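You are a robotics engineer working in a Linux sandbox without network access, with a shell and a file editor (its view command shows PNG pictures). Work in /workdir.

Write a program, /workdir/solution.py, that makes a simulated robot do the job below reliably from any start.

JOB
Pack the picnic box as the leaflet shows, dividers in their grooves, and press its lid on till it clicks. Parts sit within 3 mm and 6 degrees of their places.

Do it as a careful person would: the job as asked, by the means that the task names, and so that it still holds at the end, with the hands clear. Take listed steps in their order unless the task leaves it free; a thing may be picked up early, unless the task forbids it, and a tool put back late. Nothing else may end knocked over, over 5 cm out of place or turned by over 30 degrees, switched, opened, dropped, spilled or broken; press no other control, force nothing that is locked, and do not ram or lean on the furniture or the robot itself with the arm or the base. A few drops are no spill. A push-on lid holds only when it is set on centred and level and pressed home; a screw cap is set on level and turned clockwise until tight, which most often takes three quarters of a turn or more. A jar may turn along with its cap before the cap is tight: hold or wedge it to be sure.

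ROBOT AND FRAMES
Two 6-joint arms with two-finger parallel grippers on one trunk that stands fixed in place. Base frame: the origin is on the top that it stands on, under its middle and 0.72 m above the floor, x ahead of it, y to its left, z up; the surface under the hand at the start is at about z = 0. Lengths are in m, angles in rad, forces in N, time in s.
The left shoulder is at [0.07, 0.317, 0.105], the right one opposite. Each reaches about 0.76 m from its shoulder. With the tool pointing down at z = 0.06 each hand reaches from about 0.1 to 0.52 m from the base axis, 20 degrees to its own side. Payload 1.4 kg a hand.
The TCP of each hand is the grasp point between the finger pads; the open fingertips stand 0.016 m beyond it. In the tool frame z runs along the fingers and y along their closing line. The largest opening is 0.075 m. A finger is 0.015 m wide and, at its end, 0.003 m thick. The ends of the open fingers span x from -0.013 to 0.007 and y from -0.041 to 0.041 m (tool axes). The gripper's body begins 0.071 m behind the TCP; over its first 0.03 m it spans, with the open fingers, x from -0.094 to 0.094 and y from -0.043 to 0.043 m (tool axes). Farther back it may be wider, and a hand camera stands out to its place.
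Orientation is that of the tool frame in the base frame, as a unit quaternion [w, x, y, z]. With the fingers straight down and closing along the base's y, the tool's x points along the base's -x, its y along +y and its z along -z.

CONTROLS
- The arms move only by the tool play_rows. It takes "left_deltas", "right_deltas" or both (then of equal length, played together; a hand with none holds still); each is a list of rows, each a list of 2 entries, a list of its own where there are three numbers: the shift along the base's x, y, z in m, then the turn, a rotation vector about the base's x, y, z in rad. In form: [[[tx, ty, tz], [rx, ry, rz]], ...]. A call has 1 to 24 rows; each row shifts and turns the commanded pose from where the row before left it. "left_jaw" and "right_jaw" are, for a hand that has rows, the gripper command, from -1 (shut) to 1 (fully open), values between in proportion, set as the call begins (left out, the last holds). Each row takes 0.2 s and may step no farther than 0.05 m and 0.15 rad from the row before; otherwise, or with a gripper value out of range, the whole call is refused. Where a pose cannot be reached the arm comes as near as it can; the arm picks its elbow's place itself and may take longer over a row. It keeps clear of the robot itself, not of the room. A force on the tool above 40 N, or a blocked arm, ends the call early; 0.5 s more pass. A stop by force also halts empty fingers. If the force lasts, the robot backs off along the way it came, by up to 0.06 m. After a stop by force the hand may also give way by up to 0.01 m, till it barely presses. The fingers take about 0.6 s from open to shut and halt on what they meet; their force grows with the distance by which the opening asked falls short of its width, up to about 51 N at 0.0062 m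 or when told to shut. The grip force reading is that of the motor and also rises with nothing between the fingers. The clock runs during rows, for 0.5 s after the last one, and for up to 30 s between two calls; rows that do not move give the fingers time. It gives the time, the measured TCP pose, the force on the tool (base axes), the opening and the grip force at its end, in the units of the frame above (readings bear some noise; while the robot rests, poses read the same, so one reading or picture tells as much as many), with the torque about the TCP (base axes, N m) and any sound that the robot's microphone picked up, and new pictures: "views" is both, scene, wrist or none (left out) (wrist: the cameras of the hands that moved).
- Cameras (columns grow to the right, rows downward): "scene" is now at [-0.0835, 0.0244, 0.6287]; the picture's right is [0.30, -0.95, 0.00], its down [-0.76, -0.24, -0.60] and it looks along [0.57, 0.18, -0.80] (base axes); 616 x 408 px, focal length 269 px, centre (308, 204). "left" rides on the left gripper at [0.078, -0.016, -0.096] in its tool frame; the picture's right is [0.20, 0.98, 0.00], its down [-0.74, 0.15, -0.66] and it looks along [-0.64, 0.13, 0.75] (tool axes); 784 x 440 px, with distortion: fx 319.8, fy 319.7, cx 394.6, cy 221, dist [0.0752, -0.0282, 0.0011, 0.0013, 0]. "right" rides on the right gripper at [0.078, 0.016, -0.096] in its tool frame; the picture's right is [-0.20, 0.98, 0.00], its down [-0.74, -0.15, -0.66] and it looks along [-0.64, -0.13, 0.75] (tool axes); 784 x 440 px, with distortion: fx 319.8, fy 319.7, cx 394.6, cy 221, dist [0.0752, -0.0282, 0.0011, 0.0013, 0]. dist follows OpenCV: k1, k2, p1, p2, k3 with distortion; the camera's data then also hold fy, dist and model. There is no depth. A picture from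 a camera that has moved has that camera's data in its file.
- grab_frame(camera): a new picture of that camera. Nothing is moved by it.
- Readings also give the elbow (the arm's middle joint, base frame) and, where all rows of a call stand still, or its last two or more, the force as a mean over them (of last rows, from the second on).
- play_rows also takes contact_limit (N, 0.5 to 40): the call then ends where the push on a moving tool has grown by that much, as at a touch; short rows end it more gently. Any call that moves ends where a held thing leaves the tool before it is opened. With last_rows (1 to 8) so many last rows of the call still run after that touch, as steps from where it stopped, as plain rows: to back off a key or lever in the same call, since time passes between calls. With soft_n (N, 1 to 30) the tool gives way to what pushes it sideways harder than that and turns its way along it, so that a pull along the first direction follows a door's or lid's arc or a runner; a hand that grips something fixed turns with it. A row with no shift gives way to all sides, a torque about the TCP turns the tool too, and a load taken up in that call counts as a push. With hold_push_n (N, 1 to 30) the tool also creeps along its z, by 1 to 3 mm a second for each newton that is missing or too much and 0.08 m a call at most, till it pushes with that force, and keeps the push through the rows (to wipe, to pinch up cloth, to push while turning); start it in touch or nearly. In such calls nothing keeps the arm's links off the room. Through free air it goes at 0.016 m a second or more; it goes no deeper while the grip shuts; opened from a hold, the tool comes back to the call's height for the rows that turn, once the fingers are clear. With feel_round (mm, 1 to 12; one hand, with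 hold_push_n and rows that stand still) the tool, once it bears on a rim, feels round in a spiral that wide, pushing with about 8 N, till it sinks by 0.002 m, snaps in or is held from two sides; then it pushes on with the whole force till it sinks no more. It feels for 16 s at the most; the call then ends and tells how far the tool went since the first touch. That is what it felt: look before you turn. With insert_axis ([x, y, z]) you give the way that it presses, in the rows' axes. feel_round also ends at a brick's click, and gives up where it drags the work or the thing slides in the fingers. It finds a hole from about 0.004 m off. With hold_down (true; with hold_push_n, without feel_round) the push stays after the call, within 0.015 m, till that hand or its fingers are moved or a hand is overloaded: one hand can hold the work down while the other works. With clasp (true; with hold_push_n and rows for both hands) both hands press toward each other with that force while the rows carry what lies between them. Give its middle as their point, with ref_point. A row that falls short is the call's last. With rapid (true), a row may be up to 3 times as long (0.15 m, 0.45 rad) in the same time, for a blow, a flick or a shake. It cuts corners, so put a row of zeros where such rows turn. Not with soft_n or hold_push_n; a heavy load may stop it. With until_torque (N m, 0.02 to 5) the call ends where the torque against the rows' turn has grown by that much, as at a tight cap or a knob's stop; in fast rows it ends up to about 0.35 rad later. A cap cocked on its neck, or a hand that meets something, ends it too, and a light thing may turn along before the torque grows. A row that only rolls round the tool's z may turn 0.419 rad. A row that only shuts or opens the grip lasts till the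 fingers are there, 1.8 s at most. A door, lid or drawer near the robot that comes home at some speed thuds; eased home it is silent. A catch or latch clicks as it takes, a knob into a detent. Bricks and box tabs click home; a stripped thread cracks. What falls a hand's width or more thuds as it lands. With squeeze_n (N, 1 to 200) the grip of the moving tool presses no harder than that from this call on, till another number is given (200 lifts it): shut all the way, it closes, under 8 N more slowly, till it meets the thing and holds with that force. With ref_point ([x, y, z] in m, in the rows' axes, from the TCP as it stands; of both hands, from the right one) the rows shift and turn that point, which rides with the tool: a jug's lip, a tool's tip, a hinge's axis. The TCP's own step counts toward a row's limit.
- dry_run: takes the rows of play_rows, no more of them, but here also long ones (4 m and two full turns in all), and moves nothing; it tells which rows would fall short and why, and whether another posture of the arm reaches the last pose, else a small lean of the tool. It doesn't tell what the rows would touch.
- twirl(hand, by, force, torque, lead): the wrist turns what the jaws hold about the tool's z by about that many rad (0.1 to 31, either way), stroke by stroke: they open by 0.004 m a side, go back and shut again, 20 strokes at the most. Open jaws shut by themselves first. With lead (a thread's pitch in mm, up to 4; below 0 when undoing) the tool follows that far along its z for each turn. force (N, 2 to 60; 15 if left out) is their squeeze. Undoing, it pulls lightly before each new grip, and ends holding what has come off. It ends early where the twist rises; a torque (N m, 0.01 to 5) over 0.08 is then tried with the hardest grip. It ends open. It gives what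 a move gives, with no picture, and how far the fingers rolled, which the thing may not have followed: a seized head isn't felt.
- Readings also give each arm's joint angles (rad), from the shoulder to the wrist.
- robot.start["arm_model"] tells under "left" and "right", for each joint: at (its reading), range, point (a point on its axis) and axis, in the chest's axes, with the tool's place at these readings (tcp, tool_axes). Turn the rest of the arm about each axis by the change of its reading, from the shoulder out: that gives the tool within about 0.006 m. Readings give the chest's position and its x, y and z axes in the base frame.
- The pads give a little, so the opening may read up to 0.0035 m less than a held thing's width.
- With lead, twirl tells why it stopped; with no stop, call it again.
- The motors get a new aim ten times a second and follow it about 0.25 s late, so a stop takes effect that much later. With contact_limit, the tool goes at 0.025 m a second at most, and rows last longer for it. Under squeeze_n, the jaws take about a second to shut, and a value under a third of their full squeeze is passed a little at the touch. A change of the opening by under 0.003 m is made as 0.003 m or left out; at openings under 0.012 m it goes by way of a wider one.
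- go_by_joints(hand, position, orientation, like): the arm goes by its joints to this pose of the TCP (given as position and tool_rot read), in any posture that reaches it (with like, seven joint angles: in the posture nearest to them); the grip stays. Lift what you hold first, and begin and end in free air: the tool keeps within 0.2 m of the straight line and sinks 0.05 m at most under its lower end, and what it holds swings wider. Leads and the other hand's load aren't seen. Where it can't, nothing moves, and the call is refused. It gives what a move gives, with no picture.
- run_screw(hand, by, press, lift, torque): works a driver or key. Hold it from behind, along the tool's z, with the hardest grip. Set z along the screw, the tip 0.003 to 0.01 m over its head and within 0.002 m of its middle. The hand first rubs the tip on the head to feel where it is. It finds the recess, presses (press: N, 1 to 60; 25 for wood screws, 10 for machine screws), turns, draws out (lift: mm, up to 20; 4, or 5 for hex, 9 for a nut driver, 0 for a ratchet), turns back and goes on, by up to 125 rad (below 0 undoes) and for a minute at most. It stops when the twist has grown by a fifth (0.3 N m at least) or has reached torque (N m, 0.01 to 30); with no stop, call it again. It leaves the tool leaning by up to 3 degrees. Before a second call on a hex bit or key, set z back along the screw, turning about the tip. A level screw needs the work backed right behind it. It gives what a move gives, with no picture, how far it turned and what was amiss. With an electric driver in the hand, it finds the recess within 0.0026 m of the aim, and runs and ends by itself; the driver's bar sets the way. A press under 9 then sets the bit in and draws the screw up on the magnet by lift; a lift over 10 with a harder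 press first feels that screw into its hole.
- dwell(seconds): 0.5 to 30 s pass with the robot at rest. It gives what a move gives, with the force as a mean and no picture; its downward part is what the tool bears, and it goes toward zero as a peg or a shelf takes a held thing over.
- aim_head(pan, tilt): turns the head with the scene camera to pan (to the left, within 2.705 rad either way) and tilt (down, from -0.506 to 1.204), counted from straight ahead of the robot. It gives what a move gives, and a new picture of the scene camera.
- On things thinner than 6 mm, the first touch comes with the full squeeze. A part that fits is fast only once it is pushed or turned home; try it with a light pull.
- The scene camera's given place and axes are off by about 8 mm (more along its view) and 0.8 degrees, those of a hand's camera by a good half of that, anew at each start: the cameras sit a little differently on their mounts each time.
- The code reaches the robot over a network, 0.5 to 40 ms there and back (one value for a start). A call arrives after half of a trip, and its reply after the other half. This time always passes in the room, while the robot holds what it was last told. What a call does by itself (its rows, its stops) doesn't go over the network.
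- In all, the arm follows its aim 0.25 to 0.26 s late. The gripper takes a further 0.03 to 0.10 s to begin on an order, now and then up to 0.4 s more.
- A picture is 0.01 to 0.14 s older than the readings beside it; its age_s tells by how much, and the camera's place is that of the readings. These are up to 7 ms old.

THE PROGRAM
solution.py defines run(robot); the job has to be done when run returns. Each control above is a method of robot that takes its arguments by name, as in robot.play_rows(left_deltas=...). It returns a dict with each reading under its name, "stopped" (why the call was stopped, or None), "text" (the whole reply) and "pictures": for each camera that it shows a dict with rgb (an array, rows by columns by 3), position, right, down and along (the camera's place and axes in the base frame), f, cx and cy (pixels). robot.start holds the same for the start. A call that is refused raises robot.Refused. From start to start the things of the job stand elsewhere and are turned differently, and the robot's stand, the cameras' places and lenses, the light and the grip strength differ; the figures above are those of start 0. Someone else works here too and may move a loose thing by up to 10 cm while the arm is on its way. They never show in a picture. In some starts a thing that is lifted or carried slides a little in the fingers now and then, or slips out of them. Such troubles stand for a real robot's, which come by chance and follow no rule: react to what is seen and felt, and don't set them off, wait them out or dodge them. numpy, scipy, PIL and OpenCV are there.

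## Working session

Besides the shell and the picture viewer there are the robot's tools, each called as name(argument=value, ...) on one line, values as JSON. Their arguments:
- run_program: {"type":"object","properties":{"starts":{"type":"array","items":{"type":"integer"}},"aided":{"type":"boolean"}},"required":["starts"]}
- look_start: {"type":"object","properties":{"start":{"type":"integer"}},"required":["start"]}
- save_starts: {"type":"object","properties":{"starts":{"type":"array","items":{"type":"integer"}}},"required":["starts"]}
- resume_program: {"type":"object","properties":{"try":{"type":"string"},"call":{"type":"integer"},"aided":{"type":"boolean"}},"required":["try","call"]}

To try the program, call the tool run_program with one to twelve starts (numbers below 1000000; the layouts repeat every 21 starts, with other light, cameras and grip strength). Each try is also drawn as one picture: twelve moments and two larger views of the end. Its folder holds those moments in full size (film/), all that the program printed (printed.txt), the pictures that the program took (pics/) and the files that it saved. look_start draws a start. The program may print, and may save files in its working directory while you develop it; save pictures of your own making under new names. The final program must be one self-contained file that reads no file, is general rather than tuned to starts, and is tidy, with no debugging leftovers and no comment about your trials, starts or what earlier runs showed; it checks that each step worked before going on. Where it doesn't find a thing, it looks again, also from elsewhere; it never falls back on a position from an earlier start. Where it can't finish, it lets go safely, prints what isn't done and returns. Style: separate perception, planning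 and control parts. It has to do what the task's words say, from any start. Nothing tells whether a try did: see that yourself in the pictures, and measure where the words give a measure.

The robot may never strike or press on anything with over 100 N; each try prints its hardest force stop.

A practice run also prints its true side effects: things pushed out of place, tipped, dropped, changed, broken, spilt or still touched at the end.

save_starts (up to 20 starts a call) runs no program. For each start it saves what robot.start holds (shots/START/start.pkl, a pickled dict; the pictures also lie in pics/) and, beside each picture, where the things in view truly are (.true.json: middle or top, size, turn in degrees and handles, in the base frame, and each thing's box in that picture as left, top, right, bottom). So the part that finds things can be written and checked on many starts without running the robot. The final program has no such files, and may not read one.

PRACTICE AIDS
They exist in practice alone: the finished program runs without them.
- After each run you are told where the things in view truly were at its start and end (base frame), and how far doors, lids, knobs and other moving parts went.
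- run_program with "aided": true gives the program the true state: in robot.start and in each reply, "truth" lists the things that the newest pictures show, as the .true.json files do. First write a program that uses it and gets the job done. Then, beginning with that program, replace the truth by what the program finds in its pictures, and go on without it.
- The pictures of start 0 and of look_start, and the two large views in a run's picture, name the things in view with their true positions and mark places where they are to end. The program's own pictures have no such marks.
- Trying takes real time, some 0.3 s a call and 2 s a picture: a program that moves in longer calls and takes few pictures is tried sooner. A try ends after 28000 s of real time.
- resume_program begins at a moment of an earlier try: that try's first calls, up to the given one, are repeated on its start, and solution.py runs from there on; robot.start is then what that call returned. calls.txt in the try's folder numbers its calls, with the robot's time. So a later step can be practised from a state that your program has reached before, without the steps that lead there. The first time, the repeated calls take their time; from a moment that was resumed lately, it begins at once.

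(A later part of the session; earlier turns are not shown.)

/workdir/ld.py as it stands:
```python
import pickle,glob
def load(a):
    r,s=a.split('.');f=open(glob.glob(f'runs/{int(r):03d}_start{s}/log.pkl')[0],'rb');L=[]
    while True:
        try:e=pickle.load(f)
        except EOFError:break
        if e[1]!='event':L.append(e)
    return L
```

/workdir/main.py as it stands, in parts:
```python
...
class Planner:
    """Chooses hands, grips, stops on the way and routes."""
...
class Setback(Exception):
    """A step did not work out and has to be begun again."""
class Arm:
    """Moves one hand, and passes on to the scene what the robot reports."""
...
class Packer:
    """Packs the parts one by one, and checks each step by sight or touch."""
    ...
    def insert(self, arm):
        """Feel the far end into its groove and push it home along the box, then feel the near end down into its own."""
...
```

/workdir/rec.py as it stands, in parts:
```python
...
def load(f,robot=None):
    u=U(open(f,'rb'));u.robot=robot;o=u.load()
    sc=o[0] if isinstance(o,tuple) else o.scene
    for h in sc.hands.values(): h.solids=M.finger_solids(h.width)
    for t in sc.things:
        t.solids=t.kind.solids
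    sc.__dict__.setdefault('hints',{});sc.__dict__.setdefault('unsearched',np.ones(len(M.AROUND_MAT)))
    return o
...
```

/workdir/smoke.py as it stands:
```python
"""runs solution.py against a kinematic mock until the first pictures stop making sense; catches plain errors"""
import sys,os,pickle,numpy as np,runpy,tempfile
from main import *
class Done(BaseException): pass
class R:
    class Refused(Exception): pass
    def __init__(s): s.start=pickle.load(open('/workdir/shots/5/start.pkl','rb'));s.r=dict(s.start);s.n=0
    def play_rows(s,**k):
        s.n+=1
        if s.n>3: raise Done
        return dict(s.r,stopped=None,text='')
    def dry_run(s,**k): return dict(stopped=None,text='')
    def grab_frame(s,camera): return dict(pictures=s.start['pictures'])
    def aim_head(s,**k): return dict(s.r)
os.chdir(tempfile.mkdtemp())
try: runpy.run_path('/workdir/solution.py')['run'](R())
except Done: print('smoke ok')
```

```bash
cd /workdir; cat > a.py <<'E'
import pickle,glob,numpy as np
names=['1','1pre','1.5','2','2pre','1ask','2ask','3']
R={n:[] for n in names}
for f in sorted(glob.glob('runs/023_*/exp.pkl')):
    o=pickle.load(open(f,'rb'))
    for kk,i,a,b,c in o:
        R[names[i]].append((b[0],b[1],c[0],c[1],b[3]-a[3],a[0],c[3]-b[3]))
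        if min(b[0],c[0])<27.6 or c[1]>9: break
for n in names:
    r=np.array(R[n]);print(n,len(r),'dur',np.unique(r[:,4].round(1),return_counts=True))
    print('   final',np.sort(r[:,2]).round(1)[:14],'late surges',[(round(x[0],1),round(x[1],1),round(x[2],1),round(x[3],1)) for x in r if x[0]-x[2]>2.2 and x[1]<3])
r=np.array(R['2pre']);print(r[:,[5,0,2,4]].round(1).tolist())
E
python3 a.py | sed 's/np.float64//g'
```

```text
1 61 dur (array([1.1, 1.3, 1.4, 1.5, 1.6, 1.7, 1.9, 2. , 2.1]), array([ 1, 17, 10, 22,  3,  2,  3,  2,  1]))
   final [27.2 29.4 29.9 30.  30.  30.  30.4 30.6 30.7 30.8 30.8 30.9 31.1 31.5] late surges [((34.0), (0.4), (30.6), (3.0)), ((34.3), (1.0), (30.0), (3.5)), ((33.0), (0.6), (30.0), (7.0)), ((34.7), (0.6), (31.1), (3.2)), ((34.7), (0.3), (30.4), (3.6)), ((34.0), (0.8), (27.2), (21.1)), ((34.3), (0.9), (29.4), (8.7)), ((34.6), (1.2), (30.9), (2.6))]
1pre 60 dur (array([0.7, 0.8, 0.9, 1. , 1.1, 1.4, 1.5, 1.6]), array([ 4,  1, 29, 14,  4,  5,  2,  1]))
   final [28.5 28.8 29.7 30.3 30.4 30.8 31.3 31.3 31.4 31.4 31.6 31.6 31.7 32.4] late surges [((33.0), (0.0), (28.8), (3.9)), ((33.9), (0.8), (29.7), (3.5)), ((33.9), (0.2), (30.3), (2.4))]
1.5 60 dur (array([1.2, 1.3, 1.4, 1.5, 1.6, 1.7, 1.8, 1.9, 2. , 2.1, 2.4]), array([ 2, 15,  3, 18,  5,  3,  3,  2,  3,  5,  1]))
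   final [24.3 25.  28.6 28.8 28.8 28.8 29.2 29.3 29.7 29.7 29.9 30.  30.1 30.1] late surges [((33.5), (1.3), (29.2), (5.2)), ((32.7), (0.8), (28.6), (4.2)), ((33.6), (0.9), (30.3), (3.2)), ((32.4), (0.9), (28.8), (4.9)), ((35.1), (1.0), (31.4), (2.3)), ((32.6), (1.0), (25.0), (19.6))]
2 58 dur (array([1.1, 1.2, 1.3, 1.4, 1.5, 1.6, 1.7, 1.8, 1.9, 2. , 2.1, 2.2]), array([ 1,  3, 13,  4, 15,  8,  5,  1,  3,  3,  1,  1]))
   final [23.3 28.2 28.5 28.5 28.6 28.9 29.2 29.3 29.4 29.6 29.7 29.7 29.9 30. ] late surges [((32.9), (1.1), (28.9), (5.3)), ((32.9), (0.7), (28.6), (5.7)), ((32.1), (0.9), (28.2), (5.0)), ((32.1), (0.8), (28.5), (5.5)), ((33.3), (1.3), (29.2), (5.0))]
2pre 57 dur (array([0.9, 1. , 1.1, 1.4, 1.5, 1.6]), array([27,  9,  2,  7, 11,  1]))
   final [26.2 27.  28.2 28.5 28.6 28.7 28.8 28.8 28.9 29.  29.1 29.2 29.2 29.2] late surges [((32.9), (1.1), (29.6), (4.9)), ((33.1), (1.5), (28.7), (5.7)), ((33.0), (1.4), (27.0), (1.5)), ((33.0), (1.6), (28.5), (5.4))]
1ask 16 dur (array([1.5, 1.6, 1.7, 2.2]), array([11,  3,  1,  1]))
   final [29.4 29.7 31.1 31.8 31.8 31.8 31.9 32.6 33.  33.5 33.6 33.9 33.9 34. ] late surges [((34.7), (1.3), (29.7), (3.8))]
2ask 16 dur (array([1.5, 1.6, 1.7, 1.8, 2. , 2.1, 2.5]), array([6, 2, 4, 1, 1, 1, 1]))
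   final [29.7 30.1 30.2 30.3 30.4 30.6 30.8 30.9 31.1 31.5 31.5 31.5 31.6 32.2] late surges [((34.3), (1.6), (30.3), (3.3))]
3 16 dur (array([1.5, 1.6, 1.7, 1.9, 2. , 2.2, 2.3]), array([5, 3, 3, 1, 1, 1, 2]))
   final [26.4 27.1 27.9 28.1 28.6 28.6 28.8 29.7 29.9 30.4 30.4 30.4 30.6 30.6] late surges [((31.7), (1.6), (27.1), (6.5)), ((32.2), (2.6), (26.4), (15.2))]
[[36.6, 32.9, 32.9, 0.9], [36.8, 32.9, 32.9, 0.9], [36.6, 32.7, 32.7, 1.0], [36.6, 29.2, 29.2, 1.6], [36.8, 30.1, 29.9, 0.9], [36.8, 30.4, 29.7, 0.9], [36.5, 32.7, 32.7, 0.9], [36.5, 29.4, 29.2, 1.4], [36.7, 29.4, 29.2, 1.5], [37.0, 31.3, 30.8, 0.9], [36.2, 29.4, 29.4, 1.5], [36.7, 28.9, 28.6, 1.4], [37.0, 30.8, 29.7, 1.0], [36.5, 32.8, 32.8, 0.9], [36.4, 32.6, 32.6, 0.9], [36.2, 29.2, 29.0, 1.5], [36.4, 32.6, 32.6, 1.0], [36.6, 33.0, 33.0, 0.9], [36.3, 28.5, 28.2, 1.5], [36.9, 30.3, 29.7, 0.9], [36.6, 31.2, 29.4, 0.9], [36.9, 30.6, 29.7, 0.9], [36.6, 28.8, 28.8, 1.4], [36.3, 28.8, 28.8, 1.4], [36.2, 31.2, 31.2, 1.5], [36.7, 32.9, 33.0, 0.9], [36.7, 32.9, 29.6, 0.9], [37.1, 33.3, 33.3, 1.1], [37.1, 33.0, 33.3, 1.0], [36.7, 33.0, 33.0, 0.9], [36.4, 32.6, 32.6, 1.0], [36.4, 32.6, 32.6, 0.9], [36.4, 32.6, 32.6, 0.9], [37.1, 32.0, 31.6, 1.4], [36.0, 32.5, 32.5, 0.9], [36.7, 33.3, 33.3, 0.9], [36.7, 32.9, 33.3, 0.9], [36.7, 32.9, 32.9, 1.0], [36.0, 31.1, 31.1, 1.1], [37.1, 33.3, 33.3, 0.9], [36.7, 30.1, 29.7, 1.4], [36.5, 29.6, 29.3, 1.5], [37.2, 30.8, 30.8, 1.0], [36.9, 28.9, 26.2, 1.5], [36.5, 30.4, 30.2, 0.9], [36.5, 33.1, 33.1, 0.9], [36.8, 33.1, 28.7, 1.0], [36.5, 33.9, 33.6, 0.9], [36.2, 32.5, 32.5, 0.9], [36.4, 30.2, 30.2, 1.4], [36.4, 29.1, 29.1, 1.5], [36.1, 32.5, 32.5, 0.9], [36.7, 30.2, 30.4, 1.5], [36.7, 29.1, 28.9, 1.5], [36.7, 33.0, 27.0, 0.9], [36.5, 30.1, 29.4, 1.5], [36.8, 33.0, 28.5, 1.0]]
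```

```bash
cd /workdir; cat > a.py <<'E'
from ld import *
import glob,pickle,numpy as np
L=load('22.5')
seen=set()
for n,nm,kw,q in L:
    for t in q.get('truth',[]):
        if t['name'] not in seen and 'size' in t: seen.add(t['name']);print(t['name'],t['size'],end='; ')
print()
for f in sorted(glob.glob('runs/023_*/exp.pkl')):
    o=pickle.load(open(f,'rb'));print(f[9:-8],np.sort([min(b[0],c[0]) for kk,i,a,b,c in o])[:3].round(1),end=' ')
print()
for r in ('22.5','22.14','22.1'):
    o=[]
    for n,nm,kw,q in load(r):
        if nm=='play_rows' and kw.get('squeeze_n')==200:
            h='left' if 'left_deltas' in kw else 'right';j=kw.get(h+'_jaw')
            o.append('%d:%.1f>%.1f/%.1f%s'%(n,(j+1)*37.5,q[h+'_grip_width']*1e3,q[h+'_gripper_force'],'!'*bool(q['stopped'])))
    print(r,*o)
E
python3 a.py
```

```text
seaweed rice roll [0.036, 0.036, 0.03]; long divider [0.183, 0.003, 0.034]; short divider [0.082, 0.003, 0.034]; sauce bottle [0.021, 0.021, 0.039]; fluted cup [0.047, 0.045, 0.023]; rice cake [0.03, 0.03, 0.031]; omelette slice [0.019, 0.042, 0.029]; snap lid [0.197, 0.145, 0.049]; picnic box [0.19, 0.138, 0.026]; picnic lunch kit board [0.8, 0.3, 0.018]; picnic lunch leaflet [0.42, 0.193, 0.265]; 
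start10 [26.5 27.1 28.5] start11 [28.1 28.6 28.6] start12 [19.1 19.4 20. ] start14 [27.9 28.2 28.2] start16 [23.3 26.7 26.8] start17 [28.6 29.2 29.6] start18 [29.7 29.7 30.1] start3 [25.1 25.8 25.8] start4 [22.4 22.4 23.2] start5 [25.5 25.8 26.4] start6 [26.  27.  28.6] start8 [22.1 23.  23.4] 
22.5 124:36.4>36.0/0.0 125:32.6>32.2/2.0! 148:36.4>36.2/0.1 149:32.6>32.5/1.8! 167:36.4>36.5/0.0 168:32.6>32.8/1.4 189:36.4>36.2/0.1 190:32.6>32.5/1.6! 222:36.4>36.5/0.0 223:32.6>32.8/1.2! 245:36.4>36.8/0.1 246:32.6>31.6/1.7! 271:36.4>36.8/0.1 272:32.6>26.1/9.2! 302:36.4>36.2/0.1 303:32.6>32.2/0.4 306:29.5>29.0/2.4! 382:30.4>30.7/0.2 383:26.6>26.7/0.0 386:23.5>22.3/2.2!
22.14 139:36.4>36.0/0.1 140:32.6>31.2/2.9 176:36.4>36.3/0.1 177:32.6>32.4/1.1! 196:36.4>36.6/0.0 197:32.6>31.5/2.3! 221:36.4>36.6/0.0 222:32.6>32.7/0.2! 225:29.5>28.2/2.7! 249:36.4>36.0/0.1 250:32.6>31.8/2.0! 317:30.4>30.6/0.0 318:26.6>26.7/0.5 344:30.4>30.6/0.0 345:26.6>26.1/0.3 348:23.5>23.7/0.1 351:20.4>19.8/3.1! 380:30.4>30.0/0.1 381:26.6>27.0/0.0 384:23.5>22.8/2.0 416:30.4>30.9/0.0 417:26.6>27.0/0.1 420:23.5>23.4/2.0! 456:42.8>42.3/0.0 457:39.0>37.8/1.8 481:42.8>42.9/0.1 482:39.0>37.2/2.5
22.1 108:36.4>36.7/0.1 109:32.6>32.7/1.7 132:36.4>36.7/0.0 133:32.6>30.8/2.9!
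```

```bash
cd /workdir; cat > solution.py <<'E'
import sys; sys.path.insert(0,'/workdir')
import rec, main as M, numpy as np, pickle
def run(robot):
    out=[];cur=[]
    pick=M.Packer.pick
    def pick2(pk,thing):
        cur[:]=[thing];return pick(pk,thing)
    M.Packer.pick=pick2
    def close(arm,width,squeeze):
        h=arm.hand.name;R=arm.robot;thing=cur[0]
        def go(w,n,**k):
            if w is not None: k[h+'_jaw']=2*w/.075-1
            r=R.play_rows(**{h+'_deltas':[[[0,0,0],[0,0,0]]]*n},**k)
            return (r[h+'_grip_width']*1e3,r[h+'_gripper_force'],bool(r['stopped']),r['clock'])
        D={'roll':(3.2,3.8,4.4),'cake':(5,6,7),'omelette':(3.4,4.2,5)}[thing.kind.name.split()[-1]]
        for k in range(13):
            t=width-D[k%3]*1e-3
            a=go(width+.007+.0004*k,1,squeeze_n=200)
            if k<9: a=go(t+.0037,1)
            b=go(t,1,squeeze_n=1);c=go(None,6)
            out.append((thing.kind.name,id(thing),k,width*1e3,t*1e3,a,b,c));pickle.dump(out,open('exp.pkl','wb'))
        go(width+.012,2,squeeze_n=200)
        thing.packed=True
        raise M.Setback('x')
    M.Arm.close=close
    M.print=lambda *a:None
    M.Planner.next_part=lambda s: next((t for t in s.scene.parts if not t.packed),None)
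    up=M.Packer.upcoming
    M.Packer.upcoming=lambda s: next((t for t in s.scene.parts if not t.packed and s.attempts[t]<3),None) if s.scene.box.sure else s.scene.box
    rec.run(robot,only=['roll','cake','omelette'],calls=600,limit=99)
E
python3 smoke.py
```

```text
smoke ok
```

run_program(starts=[5,10,11,14,18,7], aided=true)

```text
start 5: the program ran to its end; ended at 634 s after 527 calls; force stops 0; side effects: picnic roll2 broken; picnic roll4 broken; picture: runs/024_start5/film.png
truly, at the start (base frame, m): seaweed rice roll middle [0.221, 0.355, 0.021], turned 28.0 degrees; long divider middle [0.445, -0.325, 0.026], turned -90.0 degrees; short divider middle [0.405, -0.325, 0.026], turned -90.0 degrees; sauce bottle middle [0.498, -0.394, 0.026], turned -116.0 degrees; seaweed rice roll middle [0.184, 0.224, 0.018], turned 80.0 degrees; seaweed rice roll middle [0.255, 0.21, 0.021], turned -90.0 degrees; seaweed rice roll middle [0.141, 0.006, 0.015], turned -156.0 degrees; fluted cup middle [0.092, 0.073, 0.011], turned 175.0 degrees; rice cake middle [0.214, -0.232, 0.022], turned -10.0 degrees; fluted cup middle [0.105, -0.114, 0.011], turned -135.0 degrees; rice cake middle [0.219, -0.304, 0.022], turned -40.0 degrees; omelette slice middle [0.331, -0.309, 0.021], turned 21.0 degrees; omelette slice middle [0.315, -0.445, 0.018], turned 162.0 degrees; snap lid middle [0.385, 0.24, 0.031], turned -90.0 degrees; picnic box middle [0.36, -0.102, 0.019], turned -90.0 degrees; picnic lunch kit board middle [0.35, -0.03, 0.009], turned -90.0 degrees
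truly, at the end (base frame, m): seaweed rice roll middle [0.221, 0.355, 0.021], turned 29.0 degrees; long divider middle [0.445, -0.325, 0.026], turned -90.0 degrees; short divider middle [0.405, -0.325, 0.026], turned -90.0 degrees; sauce bottle middle [0.498, -0.394, 0.026], turned -116.0 degrees; seaweed rice roll middle [0.185, 0.227, 0.018], turned 85.0 degrees; seaweed rice roll middle [0.253, 0.21, 0.021], turned -99.0 degrees; seaweed rice roll middle [0.14, 0.006, 0.015], turned -147.0 degrees; fluted cup middle [0.092, 0.073, 0.011], turned 175.0 degrees; rice cake middle [0.213, -0.231, 0.022], turned -9.0 degrees; fluted cup middle [0.105, -0.114, 0.011], turned -135.0 degrees; rice cake middle [0.219, -0.305, 0.022], turned -40.0 degrees; omelette slice middle [0.331, -0.309, 0.021], turned 20.0 degrees; omelette slice middle [0.315, -0.446, 0.018], turned 163.0 degrees; snap lid middle [0.385, 0.24, 0.031], turned -90.0 degrees; teal class t-shirt middle [0.303, 0.534, 0.032], its own corners (two of the hem, then the upper outer ends) [[0.224, 0.53, 0.001], [0.296, 0.538, 0.001], [0.352, 0.436, 0.001], [0.248, 0.611, 0.001]], the middle of its top edge [0.387, 0.512, 0.005], 21% lying open; picnic box middle [0.36, -0.102, 0.019], turned -90.0 degrees

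start 10: the program ran to its end; ended at 676 s after 539 calls; force stops 0; side effects: picnic cake1 broken; picnic cake2 broken; picnic egg2 broken; picture: runs/024_start10/film.png
truly, at the start (base frame, m): seaweed rice roll middle [0.208, 0.358, 0.021], turned -87.0 degrees; long divider middle [0.445, -0.325, 0.026], turned -90.0 degrees; short divider middle [0.405, -0.325, 0.026], turned -90.0 degrees; sauce bottle middle [0.373, -0.33, 0.026], turned 13.0 degrees; seaweed rice roll middle [0.333, 0.386, 0.018], turned 147.0 degrees; seaweed rice roll middle [0.229, 0.207, 0.021], turned 67.0 degrees; seaweed rice roll middle [0.232, 0.145, 0.021], turned -179.0 degrees; fluted cup middle [0.114, -0.012, 0.011], turned -86.0 degrees; rice cake middle [0.184, -0.192, 0.016], turned 41.0 degrees; fluted cup middle [0.152, -0.095, 0.011], turned 103.0 degrees; rice cake middle [0.277, -0.42, 0.022], turned -154.0 degrees; omelette slice middle [0.301, -0.264, 0.021], turned -52.0 degrees; omelette slice middle [0.315, -0.325, 0.021], turned -90.0 degrees; snap lid middle [0.385, 0.24, 0.031], turned -90.0 degrees; picnic box middle [0.36, -0.102, 0.019], turned -90.0 degrees; picnic lunch kit board middle [0.35, -0.03, 0.009], turned -90.0 degrees
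truly, at the end (base frame, m): seaweed rice roll middle [0.209, 0.358, 0.021], turned -89.0 degrees; long divider middle [0.445, -0.325, 0.026], turned -90.0 degrees; short divider middle [0.405, -0.325, 0.026], turned -90.0 degrees; sauce bottle middle [0.373, -0.33, 0.026], turned 13.0 degrees; seaweed rice roll middle [0.333, 0.387, 0.018], turned 148.0 degrees; seaweed rice roll middle [0.228, 0.207, 0.021], turned 68.0 degrees; seaweed rice roll middle [0.231, 0.145, 0.021], turned 180.0 degrees; fluted cup middle [0.114, -0.012, 0.011], turned -86.0 degrees; rice cake middle [0.184, -0.192, 0.016], turned 41.0 degrees; fluted cup middle [0.152, -0.095, 0.011], turned 103.0 degrees; rice cake middle [0.276, -0.42, 0.022], turned -154.0 degrees; omelette slice middle [0.301, -0.264, 0.021], turned -52.0 degrees; omelette slice middle [0.314, -0.325, 0.021], turned -90.0 degrees; snap lid middle [0.385, 0.24, 0.031], turned -90.0 degrees; teal class t-shirt middle [0.303, 0.534, 0.032], its own corners (two of the hem, then the upper outer ends) [[0.224, 0.53, 0.001], [0.296, 0.538, 0.001], [0.352, 0.436, 0.001], [0.248, 0.611, 0.001]], the middle of its top edge [0.387, 0.512, 0.005], 21% lying open; picnic box middle [0.36, -0.102, 0.019], turned -90.0 degrees

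start 11: the program ran to its end; ended at 606 s after 497 calls; force stops 0; side effects: picnic roll2 broken; picnic roll4 broken; picnic cake2 broken; picture: runs/024_start11/film.png
truly, at the start (base frame, m): seaweed rice roll middle [0.648, 0.646, 0.021], turned -109.0 degrees; long divider middle [0.297, 0.021, 0.026], turned -135.0 degrees; short divider middle [0.269, 0.049, 0.026], turned -135.0 degrees; sauce bottle middle [0.239, 0.064, 0.026], turned 7.0 degrees; seaweed rice roll middle [0.549, 0.663, 0.015], turned -79.0 degrees; seaweed rice roll middle [0.554, 0.515, 0.021], turned -37.0 degrees; seaweed rice roll middle [0.412, 0.406, 0.021], turned -139.0 degrees; fluted cup middle [0.257, 0.483, 0.011], turned 107.0 degrees; rice cake middle [0.142, 0.237, 0.016], turned 121.0 degrees; fluted cup middle [0.222, 0.311, 0.015], turned -35.0 degrees; rice cake middle [0.103, 0.129, 0.022], turned -136.0 degrees; omelette slice middle [0.222, 0.148, 0.021], turned 73.0 degrees; omelette slice middle [0.18, 0.009, 0.021], turned 158.0 degrees; snap lid middle [0.679, 0.45, 0.031], turned -123.0 degrees; flags drawer middle [0.437, -0.414, 0.042], slid to 0.0 (shut 0.0, open 0.22); candles drawer middle [0.437, -0.414, -0.098], slid to 0.0 (shut 0.0, open 0.22)
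truly, at the end (base frame, m): long divider middle [0.297, 0.021, 0.026], turned -135.0 degrees; short divider middle [0.269, 0.049, 0.026], turned -135.0 degrees; sauce bottle middle [0.239, 0.064, 0.026], turned 7.0 degrees; seaweed rice roll middle [0.548, 0.663, 0.015], turned -73.0 degrees; seaweed rice roll middle [0.412, 0.405, 0.021], turned -128.0 degrees; fluted cup middle [0.257, 0.483, 0.011], turned 107.0 degrees; rice cake middle [0.142, 0.237, 0.016], turned 120.0 degrees; fluted cup middle [0.222, 0.312, 0.015], turned -34.0 degrees; rice cake middle [0.103, 0.129, 0.022], turned -136.0 degrees; omelette slice middle [0.221, 0.149, 0.021], turned 74.0 degrees; omelette slice middle [0.181, 0.01, 0.021], turned 159.0 degrees; snap lid middle [0.679, 0.45, 0.031], turned -123.0 degrees; flags drawer middle [0.437, -0.414, 0.042], slid to 0.0 (shut 0.0, open 0.22); picnic box middle [0.395, 0.239, 0.019], turned -135.0 degrees; picnic lunch kit board middle [0.438, 0.297, 0.009], turned -135.0 degrees; cake plate middle [0.556, -0.433, 0.176], turned -45.0 degrees
truly, parts that move: flags drawer slides from 0 (shut) to 220 (open) mm: 0 at the start, 0 to 0 on the way, 0 at the end; candles drawer slides from 0 (shut) to 220 (open) mm: 0 at the start, 0 to 0 on the way, 0 at the end

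start 14: the program ran to its end; ended at 658 s after 539 calls; force stops 0; side effects: picnic roll3 broken; picnic roll4 broken; picnic cake1 broken; picnic cake2 broken; picture: runs/024_start14/film.png
truly, at the start (base frame, m): long divider middle [0.297, 0.021, 0.026], turned -135.0 degrees; short divider middle [0.269, 0.049, 0.026], turned -135.0 degrees; sauce bottle middle [0.163, 0.071, 0.026], turned -135.0 degrees; seaweed rice roll middle [0.639, 0.64, 0.021], turned -82.0 degrees; seaweed rice roll middle [0.541, 0.534, 0.021], turned -135.0 degrees; seaweed rice roll middle [0.395, 0.447, 0.021], turned -108.0 degrees; fluted cup middle [0.324, 0.386, 0.017], turned 139.0 degrees; rice cake middle [0.188, 0.286, 0.016], turned -16.0 degrees; fluted cup middle [0.261, 0.346, 0.015], turned -66.0 degrees; rice cake middle [0.105, 0.151, 0.022], turned -165.0 degrees; omelette slice middle [0.162, -0.001, 0.019], turned 73.0 degrees; omelette slice middle [0.238, 0.116, 0.021], turned 90.0 degrees; snap lid middle [0.654, 0.463, 0.031], turned -135.0 degrees; flags drawer middle [0.437, -0.414, 0.042], slid to 0.0 (shut 0.0, open 0.22); candles drawer middle [0.437, -0.414, -0.098], slid to 0.0 (shut 0.0, open 0.22); picnic lunch kit board middle [0.438, 0.297, 0.009], turned -135.0 degrees
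truly, at the end (base frame, m): long divider middle [0.297, 0.021, 0.026], turned -135.0 degrees; short divider middle [0.269, 0.05, 0.026], turned -135.0 degrees; sauce bottle middle [0.163, 0.071, 0.026], turned -135.0 degrees; seaweed rice roll middle [0.394, 0.448, 0.021], turned -107.0 degrees; fluted cup middle [0.324, 0.386, 0.017], turned 139.0 degrees; rice cake middle [0.187, 0.287, 0.016], turned -16.0 degrees; fluted cup middle [0.26, 0.347, 0.015], turned -66.0 degrees; rice cake middle [0.105, 0.152, 0.022], turned -165.0 degrees; omelette slice middle [0.159, -0.004, 0.018], turned 70.0 degrees; omelette slice middle [0.236, 0.116, 0.021], turned 90.0 degrees; snap lid middle [0.654, 0.463, 0.031], turned -135.0 degrees; flags drawer middle [0.437, -0.414, 0.042], slid to 0.0 (shut 0.0, open 0.22); picnic box middle [0.395, 0.239, 0.019], turned -135.0 degrees; picnic lunch kit board middle [0.438, 0.297, 0.009], turned -135.0 degrees; candles drawer middle [0.437, -0.414, -0.098], slid to 0.0 (shut 0.0, open 0.22); moulds drawer middle [0.437, -0.414, -0.238], slid to 0.0 (shut 0.0, open 0.22)
truly, parts that move: flags drawer slides from 0 (shut) to 220 (open) mm: 0 at the start, 0 to 0 on the way, 0 at the end; candles drawer slides from 0 (shut) to 220 (open) mm: 0 at the start, 0 to 0 on the way, 0 at the end; moulds drawer slides from 0 (shut) to 220 (open) mm: 0 at the start, 0 to 0 on the way, 0 at the end

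start 18: the program ran to its end; ended at 555 s after 471 calls; force stops 0; side effects: picnic roll2 broken; picnic cake1 broken; picnic cake2 broken; picture: runs/024_start18/film.png
truly, at the start (base frame, m): seaweed rice roll middle [0.67, 0.65, 0.018], turned -149.0 degrees; long divider middle [0.297, 0.021, 0.026], turned -135.0 degrees; short divider middle [0.269, 0.049, 0.026], turned -135.0 degrees; sauce bottle middle [0.163, 0.071, 0.026], turned -135.0 degrees; seaweed rice roll middle [0.438, 0.725, 0.015], turned 77.0 degrees; seaweed rice roll middle [0.559, 0.53, 0.021], turned -16.0 degrees; seaweed rice roll middle [0.356, 0.593, 0.015], turned 151.0 degrees; fluted cup middle [0.389, 0.434, 0.017], turned -118.0 degrees; rice cake middle [0.129, 0.163, 0.022], turned 137.0 degrees; fluted cup middle [0.248, 0.378, 0.011], turned 148.0 degrees; rice cake middle [0.192, 0.443, 0.016], turned -87.0 degrees; omelette slice middle [0.108, 0.022, 0.015], turned 80.0 degrees; omelette slice middle [0.257, 0.104, 0.021], turned -3.0 degrees; snap lid middle [0.654, 0.463, 0.031], turned -135.0 degrees; flags drawer middle [0.437, -0.414, 0.042], slid to 0.0 (shut 0.0, open 0.22); cupcake middle [0.532, -0.409, 0.192]
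truly, at the end (base frame, m): long divider middle [0.297, 0.021, 0.026], turned -135.0 degrees; short divider middle [0.269, 0.049, 0.026], turned -135.0 degrees; sauce bottle middle [0.163, 0.071, 0.026], turned -135.0 degrees; fluted cup middle [0.389, 0.434, 0.017], turned -118.0 degrees; rice cake middle [0.13, 0.163, 0.022], turned 137.0 degrees; fluted cup middle [0.248, 0.378, 0.011], turned 148.0 degrees; omelette slice middle [0.108, 0.022, 0.015], turned 81.0 degrees; omelette slice middle [0.212, 0.187, 0.021], turned -2.0 degrees; snap lid middle [0.654, 0.463, 0.031], turned -135.0 degrees; flags drawer middle [0.437, -0.414, 0.042], slid to 0.0 (shut 0.0, open 0.22); picnic box middle [0.395, 0.239, 0.019], turned -135.0 degrees; picnic lunch kit board middle [0.438, 0.297, 0.009], turned -135.0 degrees; cupcake middle [0.532, -0.409, 0.192]; cake plate middle [0.556, -0.433, 0.176], turned -45.0 degrees; candles drawer middle [0.437, -0.414, -0.098], slid to 0.0 (shut 0.0, open 0.22); moulds drawer middle [0.437, -0.414, -0.238], slid to 0.0 (shut 0.0, open 0.22)
truly, parts that move: flags drawer slides from 0 (shut) to 220 (open) mm: 0 at the start, 0 to 0 on the way, 0 at the end; candles drawer slides from 0 (shut) to 220 (open) mm: 0 at the start, 0 to 0 on the way, 0 at the end; moulds drawer slides from 0 (shut) to 220 (open) mm: 0 at the start, 0 to 0 on the way, 0 at the end

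start 7: the program ran to its end; ended at 636 s after 525 calls; force stops 0; side effects: picnic roll1 broken; picnic roll3 broken; picnic roll4 broken; picnic cake1 broken; picture: runs/024_start7/film.png
truly, at the start (base frame, m): seaweed rice roll middle [0.558, 0.562, 0.021], turned -145.0 degrees; long divider middle [0.297, 0.021, 0.026], turned -135.0 degrees; short divider middle [0.269, 0.049, 0.026], turned -135.0 degrees; sauce bottle middle [0.19, 0.052, 0.026], turned 36.0 degrees; seaweed rice roll middle [0.571, 0.706, 0.015], turned 57.0 degrees; seaweed rice roll middle [0.48, 0.596, 0.015], turned -46.0 degrees; seaweed rice roll middle [0.498, 0.464, 0.021], turned 176.0 degrees; fluted cup middle [0.368, 0.416, 0.017], turned -28.0 degrees; rice cake middle [0.298, 0.364, 0.022], turned -118.0 degrees; fluted cup middle [0.105, 0.15, 0.017], turned 77.0 degrees; rice cake middle [0.164, 0.375, 0.016], turned 145.0 degrees; omelette slice middle [0.249, 0.102, 0.021], turned 78.0 degrees; omelette slice middle [0.352, 0.011, 0.021], turned -116.0 degrees; snap lid middle [0.684, 0.481, 0.031], turned -33.0 degrees; flags drawer middle [0.437, -0.414, 0.042], slid to 0.0 (shut 0.0, open 0.22); candles drawer middle [0.437, -0.414, -0.098], slid to 0.0 (shut 0.0, open 0.22)
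truly, at the end (base frame, m): long divider middle [0.297, 0.021, 0.026], turned -135.0 degrees; short divider middle [0.269, 0.049, 0.026], turned -135.0 degrees; sauce bottle middle [0.189, 0.052, 0.026], turned 36.0 degrees; seaweed rice roll middle [0.57, 0.707, 0.015], turned 59.0 degrees; fluted cup middle [0.368, 0.416, 0.017], turned -28.0 degrees; rice cake middle [0.299, 0.366, 0.022], turned -115.0 degrees; fluted cup middle [0.105, 0.15, 0.017], turned 76.0 degrees; omelette slice middle [0.25, 0.102, 0.021], turned 79.0 degrees; omelette slice middle [0.352, 0.012, 0.021], turned -116.0 degrees; snap lid middle [0.684, 0.481, 0.031], turned -33.0 degrees; flags drawer middle [0.437, -0.414, 0.042], slid to 0.0 (shut 0.0, open 0.22); picnic box middle [0.395, 0.239, 0.019], turned -135.0 degrees; picnic lunch kit board middle [0.438, 0.297, 0.009], turned -135.0 degrees; cupcake middle [0.532, -0.409, 0.192]; cake plate middle [0.556, -0.433, 0.176], turned -45.0 degrees; candles drawer middle [0.437, -0.414, -0.098], slid to 0.0 (shut 0.0, open 0.22)
truly, parts that move: flags drawer slides from 0 (shut) to 220 (open) mm: 0 at the start, 0 to 0 on the way, 0 at the end; candles drawer slides from 0 (shut) to 220 (open) mm: 0 at the start, 0 to 0 on the way, 0 at the end
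```

```bash
cd /workdir; cat > a.py <<'E'
import pickle,glob,numpy as np,itertools,sys
for s in sys.argv[1:]:
    o=pickle.load(open(f'runs/024_start{s}/exp.pkl','rb'));print('start',s)
    for k,g in itertools.groupby(o,key=lambda x:x[:2]):
        g=list(g)
        if k[0]=='omelette' and s!='10': continue
        print(k[0][:6],'asks',*['%.1f'%x[4] for x in g[:3]],':',' '.join('%s%.1f/%.1f%s%s'%('| '*(x[2]==9),x[6][0],x[6][1],'!'*x[6][2],'>%.1f/%.1f%s'%(x[7][0],x[7][1],'!'*x[7][2]) if abs(x[7][0]-x[6][0])>.6 else '') for x in g))
E
python3 a.py 14 10 18
```

```text
start 14
roll asks 32.6 32.0 31.4 : 31.2/2.7! 32.4/2.0 31.8/1.9 32.1/1.5! 35.4/0.6 30.6/2.7! 33.0/1.9 32.1/1.5 31.5/2.1! | 34.8/0.7 34.2/1.4 34.8/2.2 35.1/2.5
roll asks 32.6 32.0 31.4 : 32.4/0.0! 31.8/0.7 30.9/1.4 32.1/1.1 32.4/0.5 31.5/0.1! 32.7/0.5 31.8/0.1 30.9/0.4 | 33.0/0.1 32.1/1.0 31.2/0.9! 31.5/0.8
roll asks 32.6 32.0 31.4 : 32.7/1.2! 32.1/2.0 31.8/1.1 33.0/1.3 33.3/1.2 24.6/15.9!>31.5/0.4 32.4/0.1 31.5/0.1 31.5/0.5 | 30.9/1.5>33.9/0.0 30.9/0.9 30.9/0.5 33.0/0.1
roll asks 32.6 32.0 31.4 : 31.2/2.4! 31.8/2.3! 30.3/3.7! 32.7/1.5! 32.1/2.5! 30.6/3.2! 33.0/1.0 30.6/2.5! 30.9/2.8! | 33.9/0.8 32.7/2.0! 33.9/0.2 31.5/2.4!
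pink c asks 24.8 23.8 22.8 : 24.3/4.5! 27.6/1.0 25.5/2.6 26.4/1.0 26.1/1.9 26.4/1.9 25.2/1.3 24.0/10.9 23.1/2.9! | 24.9/0.5! 22.5/2.2 22.8/2.0 23.1/2.7
green  asks 24.8 23.8 22.8 : 28.2/0.4 27.3/1.5 24.0/1.4 25.2/0.9 23.4/1.8! 23.1/0.1! 24.3/0.1 23.4/0.0 23.4/0.1 | 24.3/0.1 24.3/0.0 22.5/1.1 22.8/0.8>25.8/0.0
start 10
roll asks 32.6 32.0 31.4 : 32.2/1.7! 32.9/1.3 31.3/2.5! 33.4/1.0 31.1/2.8! 30.1/3.8! 32.7/2.1! 29.4/5.0!>32.7/1.0 30.4/3.8! | 33.6/0.9 33.8/1.1 33.8/1.1 35.0/0.6
roll asks 32.6 32.0 31.4 : 31.1/2.8! 30.4/3.7! 31.7/2.5 32.2/2.1! 32.4/1.5 32.2/2.9 32.4/2.0! 30.6/3.0! 29.9/3.8! | 34.3/0.5 34.3/0.3 32.4/5.3>31.7/2.1 33.1/1.7
roll asks 32.6 32.0 31.4 : 30.8/2.5! 32.2/1.2 31.7/2.4 32.9/1.9 31.5/2.3! 32.2/2.2 32.4/2.0! 32.0/2.1! 31.1/2.7! | 33.4/1.7 32.0/3.7 33.8/0.7 32.4/7.9>31.3/2.2!
roll asks 32.6 32.0 31.4 : 33.4/0.7 35.4/0.6 31.7/2.0 32.9/0.8 32.4/4.3 31.5/2.0 33.1/2.6 32.4/2.2 30.1/3.4 | 33.6/2.2 34.0/2.3 34.3/2.7 34.5/1.8
pink c asks 24.8 23.8 22.8 : 25.3/0.1! 23.5/0.5 22.5/1.5! 24.6/0.2 23.7/0.5! 23.0/1.3! 24.8/0.1 23.9/0.1 23.2/1.3 | 24.2/0.6 22.3/1.8 23.7/1.0 23.0/2.7
green  asks 24.8 23.8 22.8 : 25.3/3.1 27.6/1.0 25.5/2.6 17.7/16.6!>24.6/0.0 23.7/1.0 22.8/0.4! 24.8/0.1 23.7/0.5 23.0/0.1! | 24.8/0.0 22.1/1.1 22.3/1.1 23.2/0.7
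omelet asks 38.8 38.0 37.2 : 38.4/1.4 41.9/2.7 41.2/0.4 38.9/2.6 42.1/1.0 29.4/10.6!>37.0/2.6 38.0/0.0 38.0/0.0 37.5/2.0 | 39.3/0.1 37.7/2.4 35.2/2.8 37.7/1.3
omelet asks 38.8 38.0 37.2 : 39.1/1.3 37.5/2.5! 40.7/0.7 38.9/1.2! 42.1/0.6 38.2/1.0 38.4/1.0 37.5/1.1 36.6/2.4! | 39.8/0.2 40.0/1.1 39.1/1.3 38.4/1.7
start 18
roll asks 32.6 32.0 31.4 : 31.5/2.9! 31.8/2.8! 31.5/2.5! 32.9/1.6 31.1/3.3! 30.8/3.0 32.9/0.7 32.2/2.2 31.1/2.7! | 33.9/1.1 34.3/0.4>30.4/3.1! 34.7/0.1>30.1/3.5! 33.3/10.5>31.8/1.4!
roll asks 32.6 32.0 31.4 : 32.9/0.6 32.2/1.6 31.5/2.6 32.9/1.2 32.2/2.0 31.5/2.5! 32.9/1.1 32.2/1.7! 31.5/2.2! | 33.6/1.0 33.9/0.4 33.9/0.7 31.1/2.4!
roll asks 32.6 32.0 31.4 : 33.6/1.2!>32.5/0.0! 32.5/0.8 31.5/0.3 32.5/0.2 31.8/0.7 30.8/0.9 31.8/0.3 32.2/0.4! 31.1/0.3! | 33.3/0.0 31.5/0.5 31.8/11.4 32.5/0.6
pink c asks 24.8 23.8 22.8 : 24.8/0.9! 23.8/0.8 21.3/1.8 24.1/0.1 23.4/0.4 22.4/0.9! 24.5/0.0 23.4/0.4 22.7/1.1! | 23.1/1.2 23.1/0.4 22.4/1.0 23.4/0.6
green  asks 24.8 23.8 22.8 : 28.3/0.4>24.1/4.2! 27.3/1.5 25.5/2.2 25.2/1.8 17.8/18.5!>23.8/0.0 23.1/0.1 23.1/1.0 23.1/0.7 22.4/0.9 | 24.1/0.0 24.1/0.0 22.7/1.3 25.5/0.1
```

```bash
cd /workdir; python3 a.py 5 11 7; cat > e.py <<'E'
import pickle,glob,numpy as np
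from ld import *
from collections import Counter
C=Counter()
for f in sorted(glob.glob('runs/024_*/exp.pkl')):
    for x in pickle.load(open(f,'rb')):
        if x[2]<9:
            C[(round(x[6][3]-x[5][3],1),x[6][2])]+=1
            if x[6][0]<x[4]-3 or x[7][2] or x[5][2]: print(f[9:-8],x[0][:6],x[2],'ask %.1f'%x[4],*['%.1f/%.1f%s'%(y[0],y[1],'!'*y[2]) for y in x[5:]],'dt %.1f %.1f'%(x[6][3]-x[5][3],x[7][3]-x[6][3]))
print(sorted(C.items()))
print(Counter(q['stopped'] for n,nm,kw,q in load('24.14') if q.get('stopped')))
E
python3 e.py
```

```text
start 5
roll asks 32.6 32.0 31.4 : 32.5/3.2! 32.2/2.9 35.4/1.0 32.8/3.1! 31.0/3.2! 35.1/2.2 32.8/2.6! 31.0/3.1! 35.4/1.2 | 33.9/3.2 34.2/1.3 34.8/2.0 35.1/2.5
roll asks 32.6 32.0 31.4 : 31.3/2.6! 31.9/2.0! 32.2/1.2 32.5/1.0! 31.0/2.4! 31.9/2.5>25.8/11.5! 32.8/0.1 31.9/0.3 31.0/1.2 | 33.1/0.0 31.3/0.6 31.3/0.6 31.6/0.6
roll asks 32.6 32.0 31.4 : 32.8/1.6 31.0/2.3! 30.2/2.8! 32.5/1.5! 31.9/1.5! 30.4/2.7! 32.5/1.2! 31.9/2.1! 31.6/2.1! | 33.6/0.6 33.9/1.0 31.0/2.8! 33.1/1.1
roll asks 32.6 32.0 31.4 : 32.5/1.6! 30.4/5.9!>32.2/0.2 31.3/0.3 32.2/0.1 31.3/0.6 31.6/0.0! 32.5/0.1 32.5/0.0 31.6/0.8 | 31.0/1.9 31.0/0.4 31.0/1.1 32.2/0.1
pink c asks 24.8 23.8 22.8 : 28.1/0.9 27.3/0.7 26.7/2.0 29.0/1.0 26.1/2.1 26.4/1.7 28.7/0.5 26.1/2.1 26.4/1.5 | 27.5/0.8 27.8/1.0 27.8/0.2 25.2/2.1!
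green  asks 24.8 23.8 22.8 : 28.4/0.5 27.8/1.9 25.8/2.7 25.8/2.4 26.1/2.7 26.4/2.0 24.4/4.6! 27.5/1.3 26.7/1.2 | 28.1/0.5 28.1/1.0 27.8/7.0>25.8/3.1 28.7/0.8>24.4/4.4!
start 11
roll asks 32.6 32.0 31.4 : 32.4/1.5! 30.8/3.1! 35.1/2.7 32.7/2.1! 32.1/2.2! 35.4/1.5 32.7/1.8! 32.1/2.3! 35.4/1.5 | 33.5/1.8 34.0/2.8 34.0/1.6 34.6/1.7
roll asks 32.6 32.0 31.4 : 32.7/0.8 32.9/0.8 31.3/2.5! 33.5/2.2 31.9/2.0! 35.1/1.8 32.4/1.7! 30.8/2.6 35.1/1.5 | 33.5/1.9 33.5/0.8 34.8/0.9 32.9/1.4
roll asks 32.6 32.0 31.4 : 33.2/0.2 32.1/1.0! 31.3/1.3! 32.4/0.4 31.3/0.8 31.6/0.8 32.7/0.5 32.9/0.0>30.2/1.8 29.7/2.0! | 30.8/0.6 32.1/0.1 31.1/1.0 32.1/0.6
roll asks 32.6 32.0 31.4 : 31.3/2.3! 30.8/2.7! 30.0/4.1! 32.9/1.3! 32.4/2.0 30.5/3.0! 32.9/1.3 30.8/3.0! 32.4/17.7>31.6/0.0! | 30.8/1.5 32.1/0.0 31.1/0.3 32.1/0.2
pink c asks 24.8 23.8 22.8 : 28.1/0.4 27.3/0.6 26.7/1.4 24.6/4.0! 27.8/0.8 25.1/3.3 28.1/1.1 27.5/1.9 26.7/2.1 | 27.8/0.1 24.6/5.2 28.6/0.1>24.0/4.5 28.4/0.7
green  asks 24.8 23.8 22.8 : 21.6/4.4!>24.3/0.3 23.5/1.1 22.7/1.4! 24.8/0.4 24.0/0.6 23.2/1.4 24.3/0.2 23.5/1.2 23.5/1.0 | 24.6/0.7 21.9/2.7! 22.7/1.4! 23.0/2.1
start 7
roll asks 32.6 32.0 31.4 : 32.4/1.3 30.8/2.9 35.1/1.3 33.1/0.6 30.4/3.3! 32.8/2.7 33.1/1.4 32.4/1.1 31.6/3.9! | 30.8/1.2 31.2/0.6 32.0/0.0 32.0/0.1
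roll asks 32.6 32.0 31.4 : 32.4/1.7 31.6/1.8 34.7/0.4 31.6/2.6 32.4/0.2! 31.6/0.8 32.4/0.0 31.6/0.5 30.8/1.2 | 30.8/0.2 31.2/0.8 30.0/4.6 32.0/0.5
roll asks 32.6 32.0 31.4 : 28.5/29.1!>33.1/0.0 30.4/1.0 31.6/0.6 32.4/0.1 31.6/0.5 29.6/1.1 32.8/0.1 32.0/0.2 30.8/0.5 | 32.8/0.0 32.0/0.3 31.2/0.6 32.0/0.6
roll asks 32.6 32.0 31.4 : 32.4/1.2! 31.6/2.0! 34.7/1.1 32.4/1.7! 33.5/1.8 30.8/2.9! 32.0/2.1 32.4/1.6 29.6/4.2! | 33.9/1.5 35.5/1.3 32.8/2.0 34.7/1.1
pink c asks 24.8 23.8 22.8 : 24.2/4.9! 27.3/1.0 26.5/1.7 24.6/1.4! 24.2/2.0 26.1/0.8 24.6/1.4! 23.4/2.9! 22.6/0.1! | 24.6/0.0 22.2/3.2 22.2/0.4 25.4/0.0
green  asks 24.8 23.8 22.8 : 24.2/4.7! 27.3/0.8 26.5/2.0 24.6/2.3! 24.2/2.7! 23.0/3.1 24.6/1.9! 23.0/3.8 26.1/0.6 | 23.4/2.8! 25.0/1.9 25.0/1.5 26.1/0.6
start10 green  1 ask 23.8 27.6/1.0! 27.6/1.0 27.6/0.6 dt 0.8 1.7
start10 green  2 ask 22.8 25.3/2.6! 25.5/2.6 25.5/2.8 dt 0.7 1.8
start10 green  3 ask 24.8 28.5/0.6 17.7/16.6! 24.6/0.0 dt 1.3 1.7
start10 omelet 5 ask 37.2 41.2/0.1 29.4/10.6! 37.0/2.6 dt 1.0 1.8
start11 roll 0 ask 32.6 36.5/0.1 32.7/0.8 32.7/1.0! dt 0.8 0.5
start11 roll 5 ask 31.4 35.4/0.2 31.6/0.8 31.6/0.9! dt 0.8 0.5
start11 roll 8 ask 31.4 35.1/0.6 32.4/17.7 31.6/0.0! dt 1.3 0.4
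start11 pink c 1 ask 23.8 27.3/1.3! 27.3/0.6 27.3/1.1 dt 0.7 1.7
start11 pink c 5 ask 22.8 25.1/3.0! 25.1/3.3 25.1/3.5 dt 0.8 1.7
start11 pink c 7 ask 23.8 27.5/1.6! 27.5/1.9 27.5/2.0 dt 0.7 1.7
start11 green  0 ask 24.8 28.4/0.4 21.6/4.4! 24.3/0.3 dt 1.5 1.7
start11 green  4 ask 23.8 27.8/0.0 24.0/0.6 24.0/1.1! dt 0.9 0.5
start11 omelet 2 ask 37.2 40.8/1.0 41.0/0.9 37.5/2.4! dt 0.8 2.5
start11 omelet 2 ask 37.2 40.8/0.5 41.0/1.6 36.2/3.5! dt 0.7 2.1
start14 roll 5 ask 31.4 35.1/0.0 24.6/15.9! 31.5/0.4 dt 1.1 1.7
start14 roll 3 ask 32.6 36.6/0.1 32.7/1.5! 32.7/1.1! dt 1.3 1.5
start14 roll 4 ask 32.0 35.7/0.1 32.1/2.5! 32.1/2.1! dt 1.3 1.2
start14 pink c 1 ask 23.8 27.6/1.4! 27.6/1.0 27.6/0.7 dt 0.7 1.7
start14 pink c 2 ask 22.8 25.5/2.5! 25.5/2.6 25.5/2.4 dt 0.7 1.7
start14 pink c 4 ask 23.8 26.1/1.8! 26.1/1.9 26.1/2.3 dt 0.7 1.7
start14 pink c 5 ask 22.8 26.4/1.4! 26.4/1.9 26.4/1.6 dt 0.7 1.8
start14 green  1 ask 23.8 27.3/0.3! 27.3/1.5 27.3/1.5 dt 0.7 1.7
start14 green  2 ask 22.8 26.7/0.0! 24.0/1.4 24.0/1.6 dt 0.7 1.7
start18 roll 3 ask 32.6 36.4/0.0 32.9/1.6 32.9/1.2! dt 0.8 0.4
start18 roll 2 ask 31.4 35.3/0.1 31.5/2.6 31.5/2.2! dt 1.1 0.5
start18 roll 4 ask 32.0 36.0/0.0 32.2/2.0 32.2/1.4! dt 0.8 0.5
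start18 roll 6 ask 32.6 36.4/0.0 32.9/1.1 32.9/1.1! dt 0.8 0.5
start18 roll 0 ask 32.6 36.0/0.0 33.6/1.2! 32.5/0.0! dt 0.9 1.1
start18 roll 2 ask 31.4 35.3/0.1 31.5/0.3 31.5/0.5! dt 0.9 0.5
start18 green  0 ask 24.8 28.3/0.6 28.3/0.4 24.1/4.2! dt 0.7 1.0
start18 green  1 ask 23.8 27.3/1.2! 27.3/1.5 27.3/0.9 dt 0.7 1.7
start18 green  2 ask 22.8 25.5/2.5! 25.5/2.2 25.5/2.6 dt 0.7 1.7
start18 green  4 ask 23.8 26.9/1.0 17.8/18.5! 23.8/0.0 dt 0.9 1.8
start18 green  5 ask 22.8 26.9/0.0 23.1/0.1 23.1/0.4! dt 0.9 0.8
start18 omelet 8 ask 37.2 40.9/0.2 40.9/0.8 37.1/2.1! dt 0.7 2.0
start18 omelet 7 ask 38.0 41.6/0.4 38.1/5.8 37.4/2.4! dt 1.2 0.4
start5 roll 1 ask 32.0 35.7/0.1 32.2/2.9 31.9/2.4! dt 0.7 0.5
start5 roll 5 ask 31.4 35.1/0.7 31.9/2.5 25.8/11.5! dt 1.2 0.6
start5 pink c 1 ask 23.8 27.3/1.7! 27.3/0.7 27.3/1.7 dt 0.7 1.8
start5 pink c 4 ask 23.8 26.1/2.0! 26.1/2.1 26.1/2.0 dt 0.7 1.8
start5 pink c 5 ask 22.8 26.4/1.4! 26.4/1.7 26.4/2.2 dt 0.8 1.7
start5 pink c 7 ask 23.8 26.1/1.6! 26.1/2.1 26.1/2.5 dt 0.7 1.7
start5 pink c 8 ask 22.8 26.4/1.2! 26.4/1.5 26.4/1.7 dt 0.7 1.8
start5 green  2 ask 22.8 25.8/2.6! 25.8/2.7 25.8/2.1 dt 0.8 1.7
start5 green  4 ask 23.8 26.1/2.3! 26.1/2.7 26.1/2.8 dt 0.8 1.7
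start5 green  5 ask 22.8 26.4/2.3! 26.4/2.0 26.4/2.1 dt 0.7 1.8
start5 green  7 ask 23.8 27.5/1.1! 27.5/1.3 27.5/1.2 dt 0.7 1.7
start5 omelet 8 ask 37.2 41.2/0.8 37.4/1.8! 37.4/2.0! dt 1.3 0.9
start7 roll 0 ask 32.6 35.9/0.6 28.5/29.1! 33.1/0.0 dt 1.0 1.7
start7 pink c 1 ask 23.8 27.3/1.3! 27.3/1.0 27.3/0.9 dt 0.8 1.7
start7 green  1 ask 23.8 27.3/1.2! 27.3/0.8 27.3/1.1 dt 0.8 1.7
start7 omelet 0 ask 38.8 42.5/0.0 39.0/0.9 39.0/1.5! dt 0.8 0.4
[((0.7, False), 98), ((0.8, False), 39), ((0.9, False), 22), ((0.9, True), 27), ((1.0, False), 11), ((1.0, True), 57), ((1.1, False), 4), ((1.1, True), 32), ((1.2, False), 48), ((1.2, True), 23), ((1.3, False), 26), ((1.3, True), 14), ((1.4, False), 5), ((1.4, True), 8), ((1.5, False), 4), ((1.5, True), 4), ((5.6, False), 1)]
Counter({'stopped in row 1 (left hand): the held thing left the tool; the commanded pose is now the measured one': 42, 'stopped in row 6 (left hand): the held thing left the tool; the commanded pose is now the measured one': 2, 'stopped in row 5 (left hand): the held thing left the tool; the commanded pose is now the measured one': 1, 'stopped in row 4 (left hand): the held thing left the tool; the commanded pose is now the measured one': 1})
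```

```bash
cd /workdir; cat > solution.py <<'E'
import sys; sys.path.insert(0,'/workdir')
import rec, main as M, numpy as np, pickle, time, cv2
class Done(Exception): pass
def run(robot):
    def close(arm,width,squeeze):
        h=arm.hand.name;R=robot;out=[];sg=[1]
        def go(w,n,move=0,**k):
            if w is not None: k[h+'_jaw']=2*w/.075-1
            sg[0]*=-1
            r=R.play_rows(**{h+'_deltas':[[[0,0,move*sg[0]],[0,0,0]]]*n},**k)
            return (r[h+'_grip_width']*1e3,r[h+'_gripper_force'],bool(r['stopped']),r['clock'])
        def frames(n,dt):
            fs=[]
            for i in range(n):
                p=R.grab_frame(camera=h)['pictures'][h];fs.append((p['rgb'][200:,:,1].copy(),p.get('age_s')));time.sleep(dt)
            return fs
        for w in (.06,.05,.042,.037): out.append(('cal',go(w,2,squeeze_n=200),frames(1,0)))
        for k in range(3):
            for nm,w0,ask,sq,n in (('s1',.058,0,1,26),('pos',.072,.0326,200,12),('s3',.058,0,3,26),('pos2',.0365,.0326,200,10)):
                a=go(w0,1,squeeze_n=200)
                b=go(ask,1,.0004,squeeze_n=sq);fs=frames(n,.03);c=go(None,1)
                out.append((nm,a,b,c,fs))
            pickle.dump(out,open('exp.pkl','wb'))
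        go(width+.016,2,squeeze_n=200)
        raise Done
    M.Arm.close=close
    try: rec.run(robot,only=['roll'],calls=120)
    except Done: pass
E
python3 smoke.py
```

```text
Setback with the roll: it was something else
smoke ok
```

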